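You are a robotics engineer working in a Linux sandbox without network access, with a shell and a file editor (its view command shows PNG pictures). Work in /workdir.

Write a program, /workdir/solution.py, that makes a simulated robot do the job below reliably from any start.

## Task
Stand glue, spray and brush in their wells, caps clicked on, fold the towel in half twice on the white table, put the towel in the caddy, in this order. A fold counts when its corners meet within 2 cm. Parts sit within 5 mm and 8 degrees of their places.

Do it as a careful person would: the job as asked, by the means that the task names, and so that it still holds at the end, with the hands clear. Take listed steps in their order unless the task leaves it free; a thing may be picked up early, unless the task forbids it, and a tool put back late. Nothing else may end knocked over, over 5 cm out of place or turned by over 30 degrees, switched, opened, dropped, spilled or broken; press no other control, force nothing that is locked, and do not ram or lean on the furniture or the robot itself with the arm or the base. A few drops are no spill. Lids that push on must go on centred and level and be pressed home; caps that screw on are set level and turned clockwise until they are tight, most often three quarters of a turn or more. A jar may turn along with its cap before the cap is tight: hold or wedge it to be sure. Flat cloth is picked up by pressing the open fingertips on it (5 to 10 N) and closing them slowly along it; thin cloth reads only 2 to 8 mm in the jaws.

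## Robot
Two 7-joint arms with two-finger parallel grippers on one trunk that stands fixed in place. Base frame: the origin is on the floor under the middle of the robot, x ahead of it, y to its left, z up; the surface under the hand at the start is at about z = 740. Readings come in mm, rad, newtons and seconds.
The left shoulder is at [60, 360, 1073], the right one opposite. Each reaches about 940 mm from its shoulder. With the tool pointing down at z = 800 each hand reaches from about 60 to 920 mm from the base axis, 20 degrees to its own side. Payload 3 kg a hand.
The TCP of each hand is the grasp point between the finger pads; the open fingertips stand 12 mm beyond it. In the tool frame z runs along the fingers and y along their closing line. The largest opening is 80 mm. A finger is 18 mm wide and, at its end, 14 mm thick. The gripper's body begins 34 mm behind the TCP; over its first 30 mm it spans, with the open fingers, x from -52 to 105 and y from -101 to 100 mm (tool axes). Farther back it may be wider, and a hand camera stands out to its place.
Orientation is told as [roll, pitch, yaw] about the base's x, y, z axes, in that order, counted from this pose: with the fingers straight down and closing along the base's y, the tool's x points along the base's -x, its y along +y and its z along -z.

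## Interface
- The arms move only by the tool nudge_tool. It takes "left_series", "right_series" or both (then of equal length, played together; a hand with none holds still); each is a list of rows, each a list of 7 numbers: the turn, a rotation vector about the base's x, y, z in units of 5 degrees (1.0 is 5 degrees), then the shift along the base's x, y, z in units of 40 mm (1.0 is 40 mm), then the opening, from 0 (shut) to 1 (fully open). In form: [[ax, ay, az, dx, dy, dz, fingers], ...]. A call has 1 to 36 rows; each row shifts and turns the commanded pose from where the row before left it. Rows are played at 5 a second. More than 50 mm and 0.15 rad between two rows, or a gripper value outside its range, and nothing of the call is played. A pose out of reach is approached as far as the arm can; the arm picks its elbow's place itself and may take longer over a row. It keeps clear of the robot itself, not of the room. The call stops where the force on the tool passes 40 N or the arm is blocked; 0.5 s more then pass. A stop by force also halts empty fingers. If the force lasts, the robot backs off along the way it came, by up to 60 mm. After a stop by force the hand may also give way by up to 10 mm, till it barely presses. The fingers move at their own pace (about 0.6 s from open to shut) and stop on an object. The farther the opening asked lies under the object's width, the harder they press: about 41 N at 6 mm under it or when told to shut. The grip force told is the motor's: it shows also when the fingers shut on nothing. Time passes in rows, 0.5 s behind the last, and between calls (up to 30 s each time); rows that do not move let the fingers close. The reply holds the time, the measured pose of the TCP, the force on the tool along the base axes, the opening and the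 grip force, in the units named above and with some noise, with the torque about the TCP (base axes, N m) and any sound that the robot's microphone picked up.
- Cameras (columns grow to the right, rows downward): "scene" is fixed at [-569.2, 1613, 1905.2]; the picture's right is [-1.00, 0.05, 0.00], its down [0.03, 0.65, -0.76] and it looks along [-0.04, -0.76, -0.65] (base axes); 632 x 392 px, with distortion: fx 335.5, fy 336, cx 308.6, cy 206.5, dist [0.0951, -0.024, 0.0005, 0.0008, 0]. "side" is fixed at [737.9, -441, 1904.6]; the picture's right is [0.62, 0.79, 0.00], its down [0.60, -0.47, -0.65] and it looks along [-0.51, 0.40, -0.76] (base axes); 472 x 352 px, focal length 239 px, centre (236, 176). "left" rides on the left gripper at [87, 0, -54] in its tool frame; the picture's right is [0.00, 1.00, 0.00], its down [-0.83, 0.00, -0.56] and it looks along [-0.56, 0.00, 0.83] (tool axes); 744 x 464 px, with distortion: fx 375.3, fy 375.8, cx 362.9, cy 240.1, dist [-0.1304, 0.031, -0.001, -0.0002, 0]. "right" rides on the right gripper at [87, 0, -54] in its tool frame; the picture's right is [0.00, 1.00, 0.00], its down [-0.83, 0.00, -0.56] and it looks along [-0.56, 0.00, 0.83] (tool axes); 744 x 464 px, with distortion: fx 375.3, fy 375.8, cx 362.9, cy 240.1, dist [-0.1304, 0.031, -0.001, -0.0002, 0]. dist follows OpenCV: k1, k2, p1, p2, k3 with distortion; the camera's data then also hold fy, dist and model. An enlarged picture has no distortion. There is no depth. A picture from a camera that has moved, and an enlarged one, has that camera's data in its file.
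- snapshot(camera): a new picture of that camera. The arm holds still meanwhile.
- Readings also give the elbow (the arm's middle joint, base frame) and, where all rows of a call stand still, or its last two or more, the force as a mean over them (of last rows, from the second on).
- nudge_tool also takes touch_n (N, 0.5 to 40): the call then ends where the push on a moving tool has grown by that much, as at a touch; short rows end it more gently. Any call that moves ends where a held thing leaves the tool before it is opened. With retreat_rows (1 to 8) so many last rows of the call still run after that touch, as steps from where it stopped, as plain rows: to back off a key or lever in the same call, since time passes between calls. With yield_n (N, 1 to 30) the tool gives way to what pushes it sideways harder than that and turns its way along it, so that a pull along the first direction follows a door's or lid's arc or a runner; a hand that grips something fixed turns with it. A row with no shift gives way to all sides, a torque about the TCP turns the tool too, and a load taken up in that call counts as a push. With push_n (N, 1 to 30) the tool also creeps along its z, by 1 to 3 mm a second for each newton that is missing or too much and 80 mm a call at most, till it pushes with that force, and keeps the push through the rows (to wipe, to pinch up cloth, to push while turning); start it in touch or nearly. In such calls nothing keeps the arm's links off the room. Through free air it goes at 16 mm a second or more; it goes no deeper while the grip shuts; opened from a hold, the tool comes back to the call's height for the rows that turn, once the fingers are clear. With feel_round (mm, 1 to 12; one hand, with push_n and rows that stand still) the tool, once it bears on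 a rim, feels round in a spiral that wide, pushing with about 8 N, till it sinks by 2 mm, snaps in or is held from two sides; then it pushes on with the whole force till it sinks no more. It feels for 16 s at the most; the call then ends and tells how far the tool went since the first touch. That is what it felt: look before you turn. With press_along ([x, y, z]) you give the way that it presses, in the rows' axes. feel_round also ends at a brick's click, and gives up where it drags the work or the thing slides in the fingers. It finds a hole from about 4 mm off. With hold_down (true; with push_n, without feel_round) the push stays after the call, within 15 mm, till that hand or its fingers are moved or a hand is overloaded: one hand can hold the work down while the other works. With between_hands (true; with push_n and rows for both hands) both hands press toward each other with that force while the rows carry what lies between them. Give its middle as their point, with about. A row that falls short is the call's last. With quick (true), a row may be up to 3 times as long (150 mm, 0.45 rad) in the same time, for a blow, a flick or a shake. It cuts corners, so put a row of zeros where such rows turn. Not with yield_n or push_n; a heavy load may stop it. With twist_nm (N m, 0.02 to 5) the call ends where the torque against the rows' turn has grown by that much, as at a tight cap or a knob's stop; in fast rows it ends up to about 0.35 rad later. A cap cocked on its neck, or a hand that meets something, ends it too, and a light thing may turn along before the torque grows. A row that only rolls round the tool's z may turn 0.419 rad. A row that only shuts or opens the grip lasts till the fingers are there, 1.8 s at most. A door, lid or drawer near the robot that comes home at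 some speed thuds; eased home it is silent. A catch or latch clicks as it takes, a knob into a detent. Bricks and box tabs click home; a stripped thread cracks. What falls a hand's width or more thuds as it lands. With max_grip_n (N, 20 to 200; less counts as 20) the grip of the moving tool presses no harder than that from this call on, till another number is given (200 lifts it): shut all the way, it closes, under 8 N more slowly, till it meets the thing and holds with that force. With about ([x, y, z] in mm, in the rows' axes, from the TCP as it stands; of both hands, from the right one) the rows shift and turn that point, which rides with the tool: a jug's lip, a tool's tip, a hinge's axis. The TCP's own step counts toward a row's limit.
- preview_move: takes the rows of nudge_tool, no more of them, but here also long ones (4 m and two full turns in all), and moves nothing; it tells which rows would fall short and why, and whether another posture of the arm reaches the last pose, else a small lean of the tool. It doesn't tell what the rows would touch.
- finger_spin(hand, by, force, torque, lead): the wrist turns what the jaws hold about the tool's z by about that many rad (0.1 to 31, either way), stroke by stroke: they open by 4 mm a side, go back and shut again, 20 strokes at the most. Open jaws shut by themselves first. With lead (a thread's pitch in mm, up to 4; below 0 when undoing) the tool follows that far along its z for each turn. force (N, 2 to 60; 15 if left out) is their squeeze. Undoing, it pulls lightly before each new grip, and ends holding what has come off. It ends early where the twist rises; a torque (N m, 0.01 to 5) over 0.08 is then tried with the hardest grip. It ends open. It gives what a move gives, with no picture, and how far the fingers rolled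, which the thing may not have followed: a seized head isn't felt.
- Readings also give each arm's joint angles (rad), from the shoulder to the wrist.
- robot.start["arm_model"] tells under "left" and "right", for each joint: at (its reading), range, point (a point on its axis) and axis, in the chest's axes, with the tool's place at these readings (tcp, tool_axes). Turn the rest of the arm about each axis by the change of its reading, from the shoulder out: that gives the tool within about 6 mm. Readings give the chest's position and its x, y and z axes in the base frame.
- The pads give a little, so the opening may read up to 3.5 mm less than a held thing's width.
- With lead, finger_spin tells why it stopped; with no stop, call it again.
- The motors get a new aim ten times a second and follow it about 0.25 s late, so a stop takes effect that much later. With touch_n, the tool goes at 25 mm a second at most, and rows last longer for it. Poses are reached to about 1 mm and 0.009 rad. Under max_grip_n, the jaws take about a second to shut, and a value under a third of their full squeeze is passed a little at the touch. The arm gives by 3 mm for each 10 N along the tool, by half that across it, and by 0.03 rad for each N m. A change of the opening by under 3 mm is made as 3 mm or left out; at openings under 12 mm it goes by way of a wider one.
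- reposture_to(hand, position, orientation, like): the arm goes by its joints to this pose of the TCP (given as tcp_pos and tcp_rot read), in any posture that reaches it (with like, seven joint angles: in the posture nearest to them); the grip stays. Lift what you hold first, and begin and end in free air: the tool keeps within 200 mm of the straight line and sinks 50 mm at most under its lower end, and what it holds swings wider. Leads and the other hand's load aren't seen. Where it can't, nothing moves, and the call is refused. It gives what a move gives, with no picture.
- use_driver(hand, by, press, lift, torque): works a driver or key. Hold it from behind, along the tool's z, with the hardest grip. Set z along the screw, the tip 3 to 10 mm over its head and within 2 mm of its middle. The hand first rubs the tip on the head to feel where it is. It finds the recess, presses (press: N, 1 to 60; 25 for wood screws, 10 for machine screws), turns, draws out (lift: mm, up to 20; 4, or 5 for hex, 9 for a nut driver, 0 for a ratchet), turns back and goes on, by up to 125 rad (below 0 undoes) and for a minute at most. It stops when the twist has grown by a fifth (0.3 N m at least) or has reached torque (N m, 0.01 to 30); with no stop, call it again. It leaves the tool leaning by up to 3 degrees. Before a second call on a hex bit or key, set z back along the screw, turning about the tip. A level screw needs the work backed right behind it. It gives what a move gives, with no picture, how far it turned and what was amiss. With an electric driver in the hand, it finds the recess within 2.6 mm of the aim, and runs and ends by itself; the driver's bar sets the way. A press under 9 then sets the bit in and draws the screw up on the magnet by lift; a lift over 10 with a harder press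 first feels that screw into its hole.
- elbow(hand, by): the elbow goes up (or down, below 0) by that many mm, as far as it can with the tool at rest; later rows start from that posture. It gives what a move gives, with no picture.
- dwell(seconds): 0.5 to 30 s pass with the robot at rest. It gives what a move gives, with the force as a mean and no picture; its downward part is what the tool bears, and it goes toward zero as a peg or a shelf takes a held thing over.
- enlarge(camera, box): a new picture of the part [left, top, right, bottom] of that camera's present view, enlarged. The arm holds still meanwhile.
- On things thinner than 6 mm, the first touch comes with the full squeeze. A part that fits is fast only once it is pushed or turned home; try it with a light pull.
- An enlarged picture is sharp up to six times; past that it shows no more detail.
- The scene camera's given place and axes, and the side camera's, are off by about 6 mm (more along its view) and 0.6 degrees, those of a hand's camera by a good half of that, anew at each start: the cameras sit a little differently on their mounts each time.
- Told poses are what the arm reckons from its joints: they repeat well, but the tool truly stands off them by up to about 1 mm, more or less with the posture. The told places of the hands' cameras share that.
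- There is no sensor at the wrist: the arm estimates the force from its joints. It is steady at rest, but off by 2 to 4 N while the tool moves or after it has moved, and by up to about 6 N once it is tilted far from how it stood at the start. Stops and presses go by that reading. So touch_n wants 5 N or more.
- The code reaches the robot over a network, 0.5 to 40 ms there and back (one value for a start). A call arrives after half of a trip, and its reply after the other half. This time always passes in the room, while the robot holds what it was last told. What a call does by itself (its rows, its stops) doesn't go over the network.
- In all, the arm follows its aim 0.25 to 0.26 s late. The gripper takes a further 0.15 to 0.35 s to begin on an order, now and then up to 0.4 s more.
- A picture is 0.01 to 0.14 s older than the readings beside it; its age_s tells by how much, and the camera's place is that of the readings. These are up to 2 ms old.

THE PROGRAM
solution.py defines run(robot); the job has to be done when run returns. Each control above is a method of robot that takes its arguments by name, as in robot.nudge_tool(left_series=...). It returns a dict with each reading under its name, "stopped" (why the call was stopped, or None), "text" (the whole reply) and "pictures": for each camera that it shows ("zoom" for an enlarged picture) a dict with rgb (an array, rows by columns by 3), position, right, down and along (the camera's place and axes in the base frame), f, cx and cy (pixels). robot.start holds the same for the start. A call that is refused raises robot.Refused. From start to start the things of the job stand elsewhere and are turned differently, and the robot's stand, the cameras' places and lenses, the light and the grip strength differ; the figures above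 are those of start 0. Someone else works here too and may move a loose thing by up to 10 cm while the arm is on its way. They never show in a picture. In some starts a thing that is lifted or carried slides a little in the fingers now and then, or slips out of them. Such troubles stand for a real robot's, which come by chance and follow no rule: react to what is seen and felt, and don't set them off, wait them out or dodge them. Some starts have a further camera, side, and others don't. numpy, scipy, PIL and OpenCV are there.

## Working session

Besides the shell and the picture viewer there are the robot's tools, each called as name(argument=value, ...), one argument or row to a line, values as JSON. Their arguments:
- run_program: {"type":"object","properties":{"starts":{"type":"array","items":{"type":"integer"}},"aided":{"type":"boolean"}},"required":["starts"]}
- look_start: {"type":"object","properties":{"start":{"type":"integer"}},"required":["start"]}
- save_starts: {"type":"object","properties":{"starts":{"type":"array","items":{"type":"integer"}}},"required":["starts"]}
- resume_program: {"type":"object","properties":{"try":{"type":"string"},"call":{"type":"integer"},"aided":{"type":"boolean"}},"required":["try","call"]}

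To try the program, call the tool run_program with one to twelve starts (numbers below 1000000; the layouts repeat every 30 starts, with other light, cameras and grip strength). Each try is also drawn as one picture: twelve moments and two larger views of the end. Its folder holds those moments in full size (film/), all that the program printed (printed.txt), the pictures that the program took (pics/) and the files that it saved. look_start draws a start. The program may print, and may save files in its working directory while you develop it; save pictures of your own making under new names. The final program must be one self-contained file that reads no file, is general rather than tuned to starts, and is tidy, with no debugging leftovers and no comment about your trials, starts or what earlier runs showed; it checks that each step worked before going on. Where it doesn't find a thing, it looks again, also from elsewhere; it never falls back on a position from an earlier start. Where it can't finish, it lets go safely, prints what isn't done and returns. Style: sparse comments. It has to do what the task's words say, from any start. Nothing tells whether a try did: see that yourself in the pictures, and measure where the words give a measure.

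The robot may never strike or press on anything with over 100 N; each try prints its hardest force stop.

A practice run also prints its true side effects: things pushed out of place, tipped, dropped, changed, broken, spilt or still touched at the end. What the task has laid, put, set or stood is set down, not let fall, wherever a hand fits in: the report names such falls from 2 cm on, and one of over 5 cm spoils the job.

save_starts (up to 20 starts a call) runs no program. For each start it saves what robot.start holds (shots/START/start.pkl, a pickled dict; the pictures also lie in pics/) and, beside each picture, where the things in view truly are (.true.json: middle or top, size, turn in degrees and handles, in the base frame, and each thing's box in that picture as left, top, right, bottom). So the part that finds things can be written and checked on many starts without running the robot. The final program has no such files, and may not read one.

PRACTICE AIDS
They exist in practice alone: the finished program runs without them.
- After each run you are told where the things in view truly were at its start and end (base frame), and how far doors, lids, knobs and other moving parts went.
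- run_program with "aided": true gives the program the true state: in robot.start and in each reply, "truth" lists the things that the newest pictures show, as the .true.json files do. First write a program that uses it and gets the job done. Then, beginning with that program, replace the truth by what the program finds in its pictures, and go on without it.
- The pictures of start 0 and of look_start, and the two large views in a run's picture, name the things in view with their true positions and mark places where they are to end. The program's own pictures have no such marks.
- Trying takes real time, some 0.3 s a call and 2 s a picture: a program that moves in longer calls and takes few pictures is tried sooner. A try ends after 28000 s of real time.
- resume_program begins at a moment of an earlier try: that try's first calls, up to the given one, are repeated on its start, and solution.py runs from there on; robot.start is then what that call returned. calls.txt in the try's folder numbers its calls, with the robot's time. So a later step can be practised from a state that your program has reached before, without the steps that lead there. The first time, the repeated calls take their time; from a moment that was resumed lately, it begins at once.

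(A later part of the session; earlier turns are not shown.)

```bash
cd /workdir && ls -la . src dev dev/old && wc -l src/*.py && cat src/a_base.py
```

```text
.:
total 92
drwxr-xr-x  9 agent agent  4096 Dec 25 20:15 .
drwxr-xr-x 22 root  root   4096 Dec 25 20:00 ..
drwxr-xr-x  3 agent agent  4096 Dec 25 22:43 dev
drwxr-xr-x  2 agent agent  4096 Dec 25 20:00 pics
drwxr-xr-x 64 agent agent  4096 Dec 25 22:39 runs
drwxr-xr-x 32 agent agent  4096 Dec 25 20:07 shots
-rw-r--r--  1 agent agent 53830 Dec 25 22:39 solution.py
drwxr-xr-x  2 agent agent  4096 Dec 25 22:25 src
drwxr-xr-x  3 agent agent  4096 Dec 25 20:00 start0
drwxr-xr-x  2 agent agent  4096 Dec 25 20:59 view

dev:
total 196
drwxr-xr-x 3 agent agent 4096 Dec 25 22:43 .
drwxr-xr-x 9 agent agent 4096 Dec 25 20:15 ..
-rw-r--r-- 1 agent agent 1913 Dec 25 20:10 base0.py
-rw-r--r-- 1 agent agent 2975 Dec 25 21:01 cal0.py
-rw-r--r-- 1 agent agent 2582 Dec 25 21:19 dbg.py
-rw-r--r-- 1 agent agent  752 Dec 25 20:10 e1.py
-rw-r--r-- 1 agent agent  374 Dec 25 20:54 e10.py
-rw-r--r-- 1 agent agent 1024 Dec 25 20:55 e11.py
-rw-r--r-- 1 agent agent  928 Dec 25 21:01 e12.py
-rw-r--r-- 1 agent agent  121 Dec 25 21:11 e13.py
-rw-r--r-- 1 agent agent 1262 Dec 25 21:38 e14.py
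-rw-r--r-- 1 agent agent 1028 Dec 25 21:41 e15.py
-rw-r--r-- 1 agent agent 1522 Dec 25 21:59 e16.py
-rw-r--r-- 1 agent agent 1394 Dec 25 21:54 e17.py
-rw-r--r-- 1 agent agent 1045 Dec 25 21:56 e18.py
-rw-r--r-- 1 agent agent 1493 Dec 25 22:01 e19.py
-rw-r--r-- 1 agent agent 1152 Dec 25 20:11 e2.py
-rw-r--r-- 1 agent agent 1352 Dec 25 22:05 e20.py
-rw-r--r-- 1 agent agent  599 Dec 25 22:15 e21.py
-rw-r--r-- 1 agent agent  414 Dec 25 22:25 e22.py
-rw-r--r-- 1 agent agent 1243 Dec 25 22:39 e23.py
-rw-r--r-- 1 agent agent  809 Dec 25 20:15 e3.py
-rw-r--r-- 1 agent agent 1020 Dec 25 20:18 e4.py
-rw-r--r-- 1 agent agent  816 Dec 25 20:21 e5.py
-rw-r--r-- 1 agent agent 2554 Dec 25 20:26 e6.py
-rw-r--r-- 1 agent agent  464 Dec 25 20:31 e7.py
-rw-r--r-- 1 agent agent 7927 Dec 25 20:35 e8.py
-rw-r--r-- 1 agent agent 1866 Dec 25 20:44 e9.py
-rw-r--r-- 1 agent agent 3235 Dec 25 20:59 fit0.py
-rw-r--r-- 1 agent agent 1457 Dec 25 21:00 fit1.py
-rw-r--r-- 1 agent agent 2020 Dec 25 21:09 fit2.py
-rw-r--r-- 1 agent agent 4041 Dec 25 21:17 fit3.py
-rwxr-xr-x 1 agent agent  203 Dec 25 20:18 last.sh
-rw-r--r-- 1 agent agent  439 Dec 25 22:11 layout.py
-rw-r--r-- 1 agent agent 2087 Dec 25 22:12 layout2.py
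-rwxr-xr-x 1 agent agent  327 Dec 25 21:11 lg.sh
-rw-r--r-- 1 agent agent 1288 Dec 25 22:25 lib.py
-rwxr-xr-x 1 agent agent  168 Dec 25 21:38 mk.sh
-rw-r--r-- 1 agent agent  726 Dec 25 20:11 mont.py
drwxr-xr-x 2 agent agent 4096 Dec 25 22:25 old
-rw-r--r-- 1 agent agent  714 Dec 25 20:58 rect.py
-rw-r--r-- 1 agent agent  790 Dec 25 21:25 sm.py
-rw-r--r-- 1 agent agent 1052 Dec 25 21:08 t1.py
-rw-r--r-- 1 agent agent  736 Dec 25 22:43 tips.py
-rw-r--r-- 1 agent agent  770 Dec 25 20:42 tops.py
-rw-r--r-- 1 agent agent 1000 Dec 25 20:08 truth0.py
-rw-r--r-- 1 agent agent 2315 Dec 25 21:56 tw.py
-rw-r--r-- 1 agent agent 1778 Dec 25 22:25 tw2.py

dev/old:
total 80
drwxr-xr-x 2 agent agent  4096 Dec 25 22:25 .
drwxr-xr-x 3 agent agent  4096 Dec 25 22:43 ..
-rw-r--r-- 1 agent agent  8167 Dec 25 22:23 a_base.py
-rw-r--r-- 1 agent agent  5623 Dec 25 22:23 b_view.py
-rw-r--r-- 1 agent agent 16149 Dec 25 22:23 c_things.py
-rw-r--r-- 1 agent agent 17781 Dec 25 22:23 d_stow.py
-rw-r--r-- 1 agent agent 17781 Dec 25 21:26 d_stow_v1.py

src:
total 60
drwxr-xr-x 2 agent agent  4096 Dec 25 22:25 .
drwxr-xr-x 9 agent agent  4096 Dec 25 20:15 ..
-rw-r--r-- 1 agent agent  8770 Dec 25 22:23 a_base.py
-rw-r--r-- 1 agent agent  7062 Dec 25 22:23 b_view.py
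-rw-r--r-- 1 agent agent 15096 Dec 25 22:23 c_things.py
-rw-r--r-- 1 agent agent  3995 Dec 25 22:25 d_bench.py
-rw-r--r-- 1 agent agent 10989 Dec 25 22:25 f_towel.py
  243 src/a_base.py
  145 src/b_view.py
  298 src/c_things.py
   83 src/d_bench.py
  203 src/f_towel.py
  972 total
"""Stow glue, spray and brush in the caddy, fold the towel twice and lay it in the tray."""
import itertools
import math
import re

import cv2
import numpy as np
from scipy import ndimage
from scipy.optimize import least_squares
from scipy.spatial.transform import Rotation

HANDS = ("left", "right")
SIDE = {"left": 1.0, "right": -1.0}
OTHER = {"left": "right", "right": "left"}
DOWN = np.diag([-1.0, 1.0, -1.0])
UP = np.array([0.0, 0.0, 1.0])
TABLE = 740.0
TIP = 12.0
FULL = 80.0
LENS = np.array([87.0, 0.0, -54.0])


class Failed(Exception):
    """A step that could not be brought about."""


# ---------------------------------------------------------------- geometry

def vec(*v):
    return np.array(v, float)


def norm(v):
    return float(np.linalg.norm(v))


def unit(v):
    return np.asarray(v, float) / max(norm(v), 1e-9)


def at(p, z):
    return vec(p[0], p[1], z)


def heading(v):
    return math.degrees(math.atan2(v[1], v[0]))


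def toward(degrees):
    return vec(math.cos(math.radians(degrees)), math.sin(math.radians(degrees)), 0)


def wrap(degrees, period=360.0):
    return (degrees + period / 2) % period - period / 2


def turn(axis, degrees):
    return Rotation.from_rotvec(unit(axis) * degrees, degrees=True).as_matrix()


def tool(yaw=0.0, tilt=0.0, roll=0.0):
    """Tool axes; a positive tilt swings the fingers toward the camera's side."""
    return Rotation.from_euler("xyz", [roll, tilt, yaw], degrees=True).as_matrix() @ DOWN


def twist(a, b):
    return Rotation.from_matrix(b @ a.T).as_rotvec()


def spun(rotvec):
    return Rotation.from_rotvec(rotvec).as_matrix()


def shoulder(h):
    return vec(60, 360 * SIDE[h], 1073)


def angles(h, p, axes):
    """Yaw, tilt and roll of a tool, the yaw counted within the range of that hand's wrist."""
    roll, tilt, yaw = Rotation.from_matrix(axes @ DOWN).as_euler("xyz", degrees=True)
    middle = heading(p - shoulder(h)) - 45 * SIDE[h]
    return vec(middle + wrap(yaw - middle), tilt, roll)


def stretch(h, p, axes):
    """How far the wrist has to be from the shoulder for this pose."""
    flange = p - 210 * axes[:, 2] - shoulder(h)
    along = flange @ axes[:, 2]
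    return math.hypot(norm(flange - along * axes[:, 2]) - 88, along)


def within_reach(h, p, axes):
    middle = heading(p - shoulder(h)) - 45 * SIDE[h]
    return 195 < stretch(h, p, axes) < 692 and abs(angles(h, p, axes)[0] - middle) < 155


def sweep(h, start, end):
    """Poses that lead from one pose to another the way round that the wrist allows."""
    a, b = angles(h, *start), angles(h, *end)
    count = max(1, math.ceil(max(abs(b - a)) / 40))
    return [(start[0] + f * (end[0] - start[0]), tool(*(a + f * (b - a)))) for f in np.linspace(0, 1, count + 1)[1:]]


def climb(score, start, steps, rounds):
    """Pattern search for the best score; the steps are halved after each round."""
    best, top = vec(*start), score(vec(*start))
    for moves in (np.diag(steps) / 2 ** k for k in range(rounds)):
        for _ in range(12):
            value, trial = max(((score(best + m), best + m) for m in (*moves, *-moves)), key=lambda t: t[0])
            if value <= top:
                break
            top, best = value, trial
    return best, top


# ---------------------------------------------------------------- motion

class Rig:
    """Absolute, straight moves on top of the robot's relative rows."""

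    def __init__(self, robot):
        self.robot = robot
        self.read = robot.start
        self.aim, self.clicks = {}, 0
        self.jaw = {h: min(FULL, self.width(h)) for h in HANDS}
        self.mount = {}
        for h in HANDS:
            self.sync(h)

    def pos(self, h):
        return vec(*self.read[h + "_tcp_pos"])

    def axes(self, h):
        return Rotation.from_euler("xyz", self.read[h + "_tcp_rot"]).as_matrix() @ DOWN

    def width(self, h):
        return float(self.read[h + "_gripper_width"])

    def force(self, h):
        return vec(*self.read[h + "_wrist_force"])

    def joints(self, h):
        return vec(*self.read[h + "_joint angles"])

    def sync(self, h):
        self.aim[h] = (self.pos(h), self.axes(h))

    def call(self, name, **args):
        reply = getattr(self.robot, name)(**args)
        if "left_tcp_pos" in reply:
            self.read = reply
        self.clicks += len(re.findall("heard:.*(?:snap|click)", reply["text"]))
        return reply

    def rows(self, legs, speed, spin):
        """Rows for legs of the form {hand: (position, axes, opening)}; None keeps a value."""
        hands = [h for h in HANDS if any(h in leg for leg in legs)]
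        state = {h: (*self.aim[h], self.jaw[h]) for h in hands}
        rows = {h: [] for h in hands}
        for leg in legs:
            count, goal = leg.get("rows", 1), {}
            for h in hands:
                wish = (*leg.get(h, ()), None, None, None)
                goal[h] = tuple(old if new is None else new for old, new in zip(state[h], wish))
                count = max(count, math.ceil(norm(goal[h][0] - state[h][0]) * 5 / leg.get("speed", speed) - 1e-6),
                            math.ceil(norm(twist(state[h][1], goal[h][1])) / spin - 1e-6))
            for h in hands:
                step = [*np.degrees(twist(state[h][1], goal[h][1])) / (5 * count),
                        *(goal[h][0] - state[h][0]) / (40 * count)]
                jaws = np.linspace(state[h][2], goal[h][2], count + 1)[1:] if leg.get("slow") else [goal[h][2]] * count
                rows[h] += [[*map(float, step), float(np.clip(j / FULL, 0, 1))] for j in jaws]
            state = goal
        return rows

    def play(self, legs, speed=230.0, spin=0.145, **options):
        """Runs the legs; returns why they were stopped, or None."""
        rows = self.rows(legs, speed, spin)
        total = len(next(iter(rows.values())))
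        size = math.ceil(total / math.ceil(total / 36))
        for first in range(0, total, size):
            part = {h: r[first:first + size] for h, r in rows.items()}
            reply = self.call("nudge_tool", **{h + "_series": r for h, r in part.items()}, **options)
            for h, r in part.items():
                p, axes = self.aim[h]
                for row in r:
                    p = p + 40 * vec(*row[3:6])
                    axes = Rotation.from_rotvec(5 * vec(*row[:3]), degrees=True).as_matrix() @ axes
                self.aim[h] = (p, axes)
                self.jaw[h] = FULL * (r[0] if reply["stopped"] else r[-1])[6]
                if reply["stopped"] or "push_n" in options or h + " hand out of reach" in reply["text"]:
                    self.sync(h)
            if reply["stopped"]:
                return reply["stopped"]
        return None

    def move(self, h, p=None, axes=None, jaw=None, **options):
        return self.play([{h: (p, axes, jaw)}], **options)

    def shift(self, h, by, **options):
        return self.move(h, self.aim[h][0] + by, **options)

    def grip(self, h, jaw, **options):
        self.play([{h: (None, None, jaw)}], **options)
        return self.width(h)

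    def wait(self, seconds):
        self.call("dwell", seconds=seconds)

    def reaches(self, h, poses):
        rows, last = [], self.aim[h]
        for pose in poses:
            rows.append([*map(float, np.degrees(twist(last[1], pose[1])) / 5), *map(float, (pose[0] - last[0]) / 40), 1.0])
            last = pose
        try:
            return "every row is in reach" in self.call("preview_move", **{h + "_series": rows})["text"]
        except self.robot.Refused:
            return False

    def route(self, h, start, end, height):
        """Up to a height, across and down."""
        over = [(at(p, max(p[2], height)), axes) for p, axes in (start, end)]
        poses = [over[0], *sweep(h, *over), end]
        return [b for a, b in zip([start, *poses], poses) if norm(a[0] - b[0]) + norm(twist(a[1], b[1])) > 1e-4] or [end]

    def travel(self, h, p, axes, jaw=None, height=910.0, **options):
        legs = [{h: pose} for pose in self.route(h, self.aim[h], (p, axes), height)]
        legs[min(1, len(legs) - 1)][h] += (jaw,)
        stop = self.play(legs, **options)
        if stop:
            self.shift(h, 30 * UP, speed=60)
            raise Failed(f"the {h} hand was stopped on its way: {stop}")

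    def park(self, h):
        self.travel(h, vec(330, 560 * SIDE[h], 1020), tool(), FULL)

    def look(self, h):
        view = View(self.call("snapshot", camera=h)["pictures"][h])
        if h not in self.mount and self.width(h) > FULL - 1:
            error = view.mounting(self.pos(h), self.axes(h))
            if error is not None:
                self.mount[h] = error
        view.mount(self.mount.get(h, np.zeros(6))).mask_fingers(self.pos(h), self.axes(h), self.width(h))
        return view
```

```bash
cd /workdir && cat src/b_view.py src/c_things.py
```

```text
# ---------------------------------------------------------------- pictures

class View:
    """A picture with its camera model."""

    def __init__(self, picture):
        self.rgb = np.ascontiguousarray(picture["rgb"][..., :3], dtype=np.uint8)
        self.told = (vec(*picture["position"]),
                     Rotation.from_matrix(np.array([picture[k] for k in ("right", "down", "along")]).T).as_matrix())
        self.eye, self.axes = self.told
        self.lens = np.array([[picture["f"], 0, picture["cx"]], [0, picture.get("fy", picture["f"]), picture["cy"]], [0, 0, 1]])
        self.dist = vec(*picture.get("dist", [0] * 5))
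        self.open = np.ones(self.rgb.shape[:2], bool)
        self.image = balanced(self.rgb)
        self.tones = tones(self.image)

    def mask_fingers(self, p, axes, opening):
        gap = max(opening / 2 - 2.5, 0)
        (left, v), (right, _) = self.project(p + np.array([[11, -gap, 13], [11, gap, 13]]) @ axes.T).astype(int)
        self.open[max(v - 4, 0):, :left + 1] = self.open[max(v - 4, 0):, right:] = False

    def mount(self, error):
        """Applies a mounting error: a shift and a small turn in the camera's own axes."""
        eye, axes = self.told
        self.eye = eye + axes @ error[:3]
        self.axes = axes @ Rotation.from_rotvec(error[3:6]).as_matrix()
        return self

    def mounting(self, p, axes):
        """The mounting error from the outline of the fully open pads, or None if that isn't clear."""
        own = np.array([(6.7, s * (40 + d), 11.4, 0, -1) for s in (-1, 1) for d in (2, 3.5, 5, 6.5, 8)]
                       + [(x, s * 40, z, -s, 0) for s in (-1, 1)
                          for x, z in ((-4.4, 11.4), (-5.6, 10.9), (-6.5, 10.2), (-7.1, 9.2), (-7.6, 8.1))])
        points, normals = p + own[:, :3] @ axes.T, own[:, 3:]
        spread = vec(2.2, 2.2, 4.2, 0.0035, 0.0035, 0.0035)
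        light = np.log(self.image.max(2) + 0.05)

        def contrast(shift):
            pixels = self.mount(vec(*shift, 0, 0, 0)).project(points)
            inner, outer = (ndimage.map_coordinates(light, (pixels + d * normals).T[::-1], order=1) for d in (-5, 5))
            return np.minimum(outer - inner, 0.5).sum()

        shifts = itertools.product(range(-10, 11, 2), range(-10, 11, 2), range(-16, 17, 4))
        q = vec(*max(shifts, key=contrast), 0, 0, 0) / spread
        for reach in (8, 4):
            edges, found, _ = self.edges(self.mount(q * spread).project(points), normals, reach, rising=True)

            def misfit(z):
                return np.sum((self.mount(z * spread).project(points) - edges) * normals, 1)[found]

            q = least_squares(lambda z: np.r_[2 * np.arcsinh(misfit(z)), z], q).x
        return q * spread if np.sum(abs(misfit(q)) < 0.8) >= 18 else None

    def project(self, points):
        q = (np.asarray(points, float) - self.eye) @ self.axes
        depth = np.maximum(q[..., 2], 1e-3)
        x, y = np.clip(q[..., 0] / depth, -2, 2), np.clip(q[..., 1] / depth, -2, 2)
        k1, k2, p1, p2, k3 = self.dist
        r = x * x + y * y
        gain = 1 + r * (k1 + r * (k2 + r * k3))
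        u = x * gain + 2 * p1 * x * y + p2 * (r + 2 * x * x)
        v = y * gain + p1 * (r + 2 * y * y) + 2 * p2 * x * y
        return np.stack([self.lens[0, 0] * u + self.lens[0, 2], self.lens[1, 1] * v + self.lens[1, 2]], -1)

    def rays(self, pixels):
        pixels = np.asarray(pixels, float).reshape(-1, 1, 2)
        flat = cv2.undistortPointsIter(pixels, self.lens, self.dist, None, None, (cv2.TERM_CRITERIA_COUNT, 20, 0))
        return np.c_[flat.reshape(-1, 2), np.ones(len(flat))] @ self.axes.T

    def on_level(self, pixels, z):
        rays = self.rays(pixels)
        return self.eye + rays * ((z - self.eye[2]) / rays[:, 2:])

    def sample(self, image, points, outside=0):
        uv = self.project(points).astype(np.float32)
        return cv2.remap(image, uv[..., 0], uv[..., 1], cv2.INTER_LINEAR, borderValue=outside)

    def edges(self, pixels, normals, reach, hidden=None, rising=False):
        """The sharpest edge near each pixel along its normal, and whether there is one."""
        steps = np.arange(-reach - 2, reach + 2.01, 0.25)
        grid = (pixels[:, None] + normals[:, None] * steps[:, None]).astype(np.float32)
        profile = cv2.remap(np.sqrt(self.image), grid[..., 0], grid[..., 1], cv2.INTER_CUBIC)
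        slope = 4 * ndimage.gaussian_filter1d(profile, 3, axis=1, order=1)[:, 8:-8]
        sharp = slope.sum(2) / 3 ** 0.5 if rising else np.linalg.norm(slope, axis=2)
        best = sharp.argmax(1)
        clear = (self.open if hidden is None else self.open & ~hidden).astype(np.uint8)
        seen = cv2.remap(clear, grid[..., 0], grid[..., 1], cv2.INTER_NEAREST).all(1)
        found = seen & (best > 0) & (best < sharp.shape[1] - 1) & (sharp.max(1) > 0.025)
        return pixels + normals * steps[8:-8][best][:, None], found, seen


class Chart:
    """A level grid on the table: rows run along x, columns along y."""

    def __init__(self, low, high, cell):
        self.low, self.cell = vec(*low[:2]), cell
        self.x, self.y = np.meshgrid(np.arange(low[0], high[0], cell), np.arange(low[1], high[1], cell), indexing="ij")

    def points(self, z):
        return np.dstack([self.x, self.y, np.full(self.x.shape, z)])

    def place(self, contour):
        return self.low + self.cell * np.asarray(contour, float).reshape(-1, 2)[:, ::-1]

    def index(self, places):
        return np.round((np.asarray(places)[..., :2] - self.low) / self.cell).astype(int)


def balanced(rgb):
    """The picture with its bright, dull parts (the table) made neutral grey of level 1."""
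    image = rgb.astype(np.float32)
    top, low = image.max(2), image.min(2)
    dull = (top - low < 0.3 * top) & (top < 250)
    if dull.sum() < 500:
        return image / 160
    bright = dull & (top >= np.percentile(top[dull], 55))
    return image / np.median(image[bright], axis=0)


def tones(image):
    """Masks of the colours that matter."""
    r, g, b = np.moveaxis(cv2.GaussianBlur(image, (0, 0), 0.7), -1, 0) + 0.01
    top, low = np.maximum.reduce([r, g, b]), np.minimum.reduce([r, g, b])
    return {
        "blue": (b > 1.45 * r) & (b > 1.2 * g) & (g > 1.1 * r),
        "purple": (r > 1.06 * g) & (b > 1.35 * g) & (b > 1.1 * r),
        "green": (g > 1.5 * r) & (g > 0.95 * b),
        "red": (r > 1.9 * g) & (r > 1.6 * b) & (g < 1.2 * b),
        "yellow": (g > 1.3 * b) & (g > 0.55 * r) & (g < 1.1 * r),
        "orange": (b < 0.62 * r) & (g < 0.74 * r) & (g - b > 0.05 * r),
        "white": (low > 0.72 * top) & (top > 0.3),
    }


def blobs(mask, least):
    count, labels, stats, _ = cv2.connectedComponentsWithStats(mask.astype(np.uint8), connectivity=4)
    order = sorted(range(1, count), key=lambda k: -stats[k, cv2.CC_STAT_AREA])
    return [labels == k for k in order if stats[k, cv2.CC_STAT_AREA] >= least]


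def outline(mask):
    contours, _ = cv2.findContours(mask.astype(np.uint8), cv2.RETR_EXTERNAL, cv2.CHAIN_APPROX_NONE)
    return max(contours, key=len).reshape(-1, 2)


# ---------------------------------------------------------------- the caddy

FLOOR, RIM, BLOCK = 744.0, 762.0, 772.0
WELLS = {"glue": (-70.0, 143.0, 13.5), "spray": (0.0, 143.0, 17.0), "brush": (70.0, 143.0, 10.4)}


def caddy_edges():
    """Points on the caddy's upper edges, their dark-to-bright normals, and which belong to wells."""
    rays = np.array([toward(a) for a in range(0, 360, 9)])
    points = [vec(x, y, BLOCK) + r * rays for x, y, r in WELLS.values()]
    normals = [rays] * 3
    sides = [((-100, 170, BLOCK), (100, 170, BLOCK), 90, 30), ((-100, -110, RIM), (100, -110, RIM), -90, 20)]
    for x, out in ((110, 0), (-110, 180)):
        sides += [((x, 112, BLOCK), (x, 164, BLOCK), out, 10), ((x, -100, RIM), (x, 90, RIM), out, 20)]
    for a, b, out, count in sides:
        points.append(np.linspace(a, b, count))
        normals.append(np.tile(toward(out), (count, 1)))
    points = np.vstack(points)
    return points, np.vstack(normals), np.arange(len(points)) < 3 * len(rays)


class Caddy:
    """The caddy at x, y (the middle of its tray) and yaw; a fourth value lifts it."""

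    POINTS, NORMALS, IN_WELL = caddy_edges()

    def __init__(self, pose):
        self.pose = vec(*pose[:3])
        self.origin, self.axes = vec(pose[0], pose[1], pose[3] if len(pose) > 3 else 0), turn(UP, pose[2])
        self.points, self.normals = self.place(self.POINTS), self.NORMALS @ self.axes.T

    def place(self, local):
        return np.asarray(local, float) @ self.axes.T + self.origin

    def well(self, name):
        return self.place((*WELLS[name][:2], FLOOR))

    def level(self, points, margin=0.0):
        """Height of the caddy or the table under the points."""
        x, y, _ = np.moveaxis((points - self.origin) @ self.axes, -1, 0)
        inside = (abs(x) < 110 + margin) & (abs(y - 30) < 140 + margin)
        return np.select([~inside, y > 106 - margin, np.maximum(abs(x), abs(y)) > 104 - margin], [TABLE, BLOCK, RIM], FLOOR)

    def contrast(self, view, light, gap):
        rise = [view.sample(light, (self.points + d * self.normals)[None], np.nan)[0] for d in (-gap, gap)]
        return float(np.nan_to_num(np.clip(rise[1] - rise[0], -0.2, 0.7)).mean())

    def snapped(self, view):
        """The pose nearby that suits this picture best, as a first guess for its edges."""
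        light = np.where(view.open, np.log(view.image.mean(2) + 0.05), np.nan).astype(np.float32)
        pose = vec(*self.pose, 0)
        for gap, steps in ((8, (4, 4, 2, 4)), (4, (2, 2, 1, 4)), (1.5, (1, 1, 0.5, 2))):
            pose, value = climb(lambda q: Caddy(q).contrast(view, light, gap), pose, steps, 2)
        return Caddy(pose), value

    def observe(self, view, reach, hidden=None):
        pixels = view.project(self.points)
        along = view.project(self.points + np.cross(UP, self.normals)) - pixels
        normals = along[:, ::-1] * (1, -1) / (np.linalg.norm(along, axis=1, keepdims=True) + 1e-9)
        normals *= np.sign(np.sum(normals * (view.project(self.points + self.normals) - pixels), 1))[:, None]
        edges, found, seen = view.edges(pixels, normals, reach, hidden, rising=True)
        skyline = self.IN_WELL | (np.sum((view.eye - self.points) * self.normals, 1) < 0)
        return edges, normals, found & skyline, seen & skyline

    def misfit(self, view, observed):
        edges, normals, found, _ = observed
        return np.sum((view.project(self.points) - edges) * normals, 1)[found]

    def refined(self, view):
        """The caddy as this picture has it, or None if it isn't about here."""
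        caddy = self.snapped(view)[0]
        for reach in (5, 3, 2):
            observed = caddy.observe(view, reach)
            fit = least_squares(lambda q: np.r_[Caddy(q).misfit(view, observed), 0.05 * (q - caddy.pose)], caddy.pose,
                                loss="cauchy", f_scale=0.2 * reach)
            caddy = Caddy(fit.x)
        good = np.sum(abs(caddy.misfit(view, observed)) < 1.2)
        return caddy if good > max(25, 0.3 * observed[3].sum()) else None

    def centred(self, view, name, hidden):
        """The caddy shifted so that one well fits a close picture, or None if the well isn't there."""
        caddy, own = self, np.arange(len(self.points)) // 40 == list(WELLS).index(name)
        for reach in (8, 4, 2):
            edges, normals, found, seen = caddy.observe(view, reach, hidden)
            observed = edges, normals, found & own, seen
            fit = least_squares(lambda d: np.r_[Caddy(caddy.pose + (*d, 0)).misfit(view, observed), 0.3 * d], (0.0, 0.0),
                                loss="soft_l1", f_scale=0.2 * reach)
            caddy = Caddy(caddy.pose + (*fit.x, 0))
        good = np.sum(abs(caddy.misfit(view, observed)) < 1.2)
        log('  well', good, np.sum(seen & own), (caddy.pose - self.pose).round(1))
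        return caddy if good >= max(10, 0.6 * np.sum(seen & own)) else None


def find_caddy(view):
    chart = Chart((100, -700), (950, 800), 2.0)
    blue = view.sample((view.tones["blue"] & view.open).astype(np.uint8), chart.points(RIM))
    for blob in blobs(cv2.morphologyEx(blue, cv2.MORPH_CLOSE, np.ones((5, 5))), 4000)[:2]:
        middle, _, angle = cv2.minAreaRect(chart.place(outline(blob)).astype(np.float32))
        guesses = [Caddy((*(middle - 30 * toward(yaw + 90)[:2]), yaw)) for yaw in angle + np.arange(0, 360, 90)]
        caddy, value = max((guess.snapped(view) for guess in guesses), key=lambda t: t[1])
        if value > 0.3:
            return caddy
    return None


# ---------------------------------------------------------------- loose things

def drum(radius, low, high):
    return np.array([at(radius * toward(a), z) for z in (low, high) for a in range(0, 360, 10)])


def slab(width, depth, low, high):
    return np.array(list(itertools.product((-width / 2, width / 2), (-depth / 2, depth / 2), (low, high))), float)


# Convex parts stacked along z from the foot; the longest one gives a thing its colour.
PARTS = {
    "glue": [("white", drum(13, 1.4, 8.2)), ("purple", drum(13.35, 8.2, 61.5)), ("white", drum(13, 61.5, 64)),
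             ("white", drum(10.6, 64, 77)), ("white", drum(9, 77, 83.5))],
    "spray": [("white", drum(16.5, 1.4, 8)), ("green", drum(16.85, 8, 65.4)), ("white", drum(16.5, 65.4, 70)),
              ("white", drum(13.5, 70, 81.4)), ("white", drum(7, 81.4, 96))],
    "brush": [("red", slab(15, 15.2, 0, 75)), ("red", slab(15.2, 29.6, 75, 86.7)), ("yellow", slab(11.5, 26.5, 86.7, 103))],
    "glue cap": [("purple", drum(13, 0, 26.8))],
    "spray cap": [("green", drum(16.4, 0, 32))],
}
SHOULDERS = {"glue": 64.0, "spray": 70.0}


class Thing:
    """A loose thing with its foot at p; the third of its axes runs up through it."""

    def __init__(self, name, p, axes=None, parts=None):
        self.name, self.p, self.axes = name, p, np.eye(3) if axes is None else axes
        self.parts = parts or PARTS[name]
        self.colour, body = max(self.parts, key=lambda part: np.ptp(part[1][:, 2]))
        self.radius, self.middle = body[:, 1].max(), body[:, 2].mean()
        self.height = self.parts[-1][1][:, 2].max()

    def place(self, local):
        return np.asarray(local, float) @ self.axes.T + self.p

    def lean(self):
        return math.degrees(math.acos(np.clip(self.axes[2, 2], -1, 1)))

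    def moved(self, by, pivot):
        spin = spun(by[3:])
        return Thing(self.name, pivot + by[:3] + spin @ (self.p - pivot), spin @ self.axes, self.parts)

    def carried(self, start, end):
        """Where it is once the hand that holds it has gone from one pose to another."""
        return self.moved(np.r_[end[0] - start[0], twist(start[1], end[1])], start[0])

    def discs(self):
        """Level discs (x, y, top, radius) that cover it from above."""
        rows = []
        for _, corners in self.parts:
            radius = np.hypot(corners[:, 0], corners[:, 1]).max()
            for z in np.linspace(corners[:, 2].min(), corners[:, 2].max(), 2 + int(np.ptp(corners[:, 2]) / 8)):
                rows.append([*self.place((0, 0, z)) + UP * radius * math.sin(math.radians(self.lean())), radius])
        return np.array(rows)

    def hulls(self, view):
        """Colour, corners and their pixels for each part's outline, from the farthest part to the nearest."""
        eye = (view.eye - self.p) @ self.axes[:, 2]
        hulls = []
        for colour, corners in sorted(self.parts, key=lambda part: -max(part[1][:, 2].min() - eye, eye - part[1][:, 2].max())):
            pixels = view.project(self.place(corners))
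            keep = cv2.convexHull(pixels.astype(np.float32), returnPoints=False)[:, 0]
            hulls.append((colour, corners[keep], pixels[keep]))
        return hulls

    def paint(self, view, hulls=None):
        """Each pixel's part, counted from 1 in the order of the hulls."""
        canvas = np.zeros(view.open.shape, np.uint8)
        for k, (_, _, pixels) in enumerate(hulls or self.hulls(view)):
            cv2.fillConvexPoly(canvas, np.round(16 * pixels).astype(np.int32), k + 1, shift=4)
        return canvas

    def match(self, view, hidden):
        """How many pixels speak for this pose, less those against it, and how many could."""
        hulls = self.hulls(view)
        canvas = self.paint(view, hulls)
        u, v, w, h = cv2.boundingRect(canvas)
        box = np.s_[v:v + h, u:u + w]
        canvas = canvas[box] * (view.open[box] & ~hidden[box])
        score = most = 0.0
        # A glossy label loses its colour when it is seen along its length.
        facing = norm(np.cross(unit(view.eye - self.place((0, 0, self.middle))), self.axes[:, 2]))
        sure = np.clip(2.5 * facing - 0.6, 0.1, 1) if self.name in ("glue", "spray") else 1.0
        for k, (colour, _, _) in enumerate(hulls):
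            hits = view.tones[colour][box][canvas == k + 1]
            gain, loss = {"white": (0.5, 0.7), "yellow": (1.0, 0.3)}.get(colour, (1.0, sure))
            score += gain * hits.sum() - loss * (~hits).sum()
            most += gain * (hits.sum() + min(loss / gain, 1) * (~hits).sum())
        return score, most

    def contour(self, view):
        """Own points, pixels and outward normals along the visible borders between colours."""
        hulls = self.hulls(view)
        canvas = self.paint(view, hulls)
        colours = np.array([""] + [hull[0] for hull in hulls])
        points, normals = [], []
        for k, (colour, corners, pixels) in enumerate(hulls):
            for a, b, pa, pb in zip(corners, np.roll(corners, -1, 0), pixels, np.roll(pixels, -1, 0)):
                count = max(1, round(norm(pb - pa) / 4))
                normal = unit((pb - pa)[::-1] * (1, -1))
                normal *= np.sign(normal @ (pa - pixels.mean(0)))
                for f in (np.arange(count) + 0.5) / count:
                    inner, outer = (np.round(pa + f * (pb - pa) + d * normal).astype(int)[::-1] for d in (-1.5, 2))
                    if all((0 <= i).all() and (i < canvas.shape).all() for i in (inner, outer)):
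                        beside = canvas[tuple(outer)]
                        if canvas[tuple(inner)] == k + 1 and beside <= k and colours[beside] != colour:
                            points.append(a + f * (b - a))
                            normals.append(normal)
        return np.reshape(points, (-1, 3)), np.reshape(normals, (-1, 2))

    def refined(self, view, moves, pivot, hidden=None, span=(-1, 200)):
        """The pose that fits the edges within a span of its height; each of the moves is a likely shift and turn."""
        q = np.zeros(len(moves))
        for reach in (5, 3, 2):
            now = self.moved(q @ moves, pivot)
            points, normals = now.contour(view)
            within = (points[:, 2] > span[0]) & (points[:, 2] < span[1])
            if within.sum() < 8:
                break
            points, normals = points[within], normals[within]
            edges, found, _ = view.edges(view.project(now.place(points)), normals, reach, hidden)
            weight = 2 * math.sqrt(15 / max(found.sum(), 15))

            def misfit(z):
                pixels = view.project(self.moved(z @ moves, pivot).place(points))
                return np.r_[weight * np.arcsinh(np.sum((pixels - edges) * normals, 1)[found]), z]

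            q = least_squares(misfit, q).x
        return self.moved(q @ moves, pivot)


def agreement(thing, views, hidden):
    score, most = np.sum([thing.match(view, mask) for view, mask in zip(views, hidden)], 0)
    return score / max(most, 150)


def covered(view, things):
    mask = np.zeros(view.open.shape, np.uint8)
    for thing in things:
        mask |= thing.paint(view)
    return cv2.dilate(mask, np.ones((5, 5))) > 0


def stowed(name, caddy, capped=False, yaw=0.0):
    """What shows of a thing that stands in its well."""
    parts = [(colour, np.maximum(corners, (-99, -99, BLOCK - FLOOR))) for colour, corners in PARTS[name]
             if corners[:, 2].max() > BLOCK - FLOOR and not (capped and corners[:, 2].max() > SHOULDERS[name])]
    if capped:
        parts += [(colour, corners + SHOULDERS[name] * UP) for colour, corners in PARTS[name + " cap"]]
    return Thing(name, caddy.well(name), turn(UP, yaw), parts)


def resting(name, caddy, q):
    """A thing whose coloured middle is over q: upright, or lying with its top toward q[2]."""
    thing = Thing(name, at(q, 0))
    ground = float(caddy.level(thing.p))
    if len(q) == 2:
        sunk = name in WELLS and any(norm(at(caddy.well(w), 0) - thing.p) < 6 for w in WELLS)
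        return Thing(name, at(q, FLOOR if sunk else ground))
    along = toward(q[2])
    ground = TABLE if ground == TABLE else FLOOR
    return Thing(name, at(q, ground + thing.radius) - thing.middle * along,
                 np.column_stack([UP, np.cross(along, UP), along]))


def find_thing(name, views, caddy, others):
    """The resting pose that suits the views best, or None."""
    hidden = [covered(view, others) for view in views]
    model = Thing(name, np.zeros(3))

    def score(q):
        thing = resting(name, caddy, q)
        return sum(thing.match(view, mask)[0] for view, mask in zip(views, hidden))

    starts = []
    for view, mask in zip(views, hidden):
        for blob in blobs(view.tones[model.colour] & view.open & ~mask, 120)[:6]:
            pixel = np.argwhere(blob).mean(0)[::-1]
            upright, flat = (view.on_level(pixel, FLOOR + z)[0, :2] for z in (model.middle, model.radius))
            if norm(flat - caddy.pose[:2]) < 450:
                along = max(range(0, 360, 15), key=lambda a: score([*flat, a]))
                for a in (along, along + 180):
                    starts.append(max(([*flat + d * toward(a)[:2], a] for d in range(-20, 21, 5)), key=score))
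                starts += [upright] * (name != "brush")
    fits = [climb(score, q, (4, 4, 10)[:len(q)], 3) for q in sorted(starts, key=score)[-6:]]
    if not fits:
        return None
    q, _ = max(fits, key=lambda fit: fit[1] * (1.04 if len(fit[0]) == 2 else 1))
    thing = resting(name, caddy, q)
    return thing if agreement(thing, views, hidden) > 0.45 else None
```

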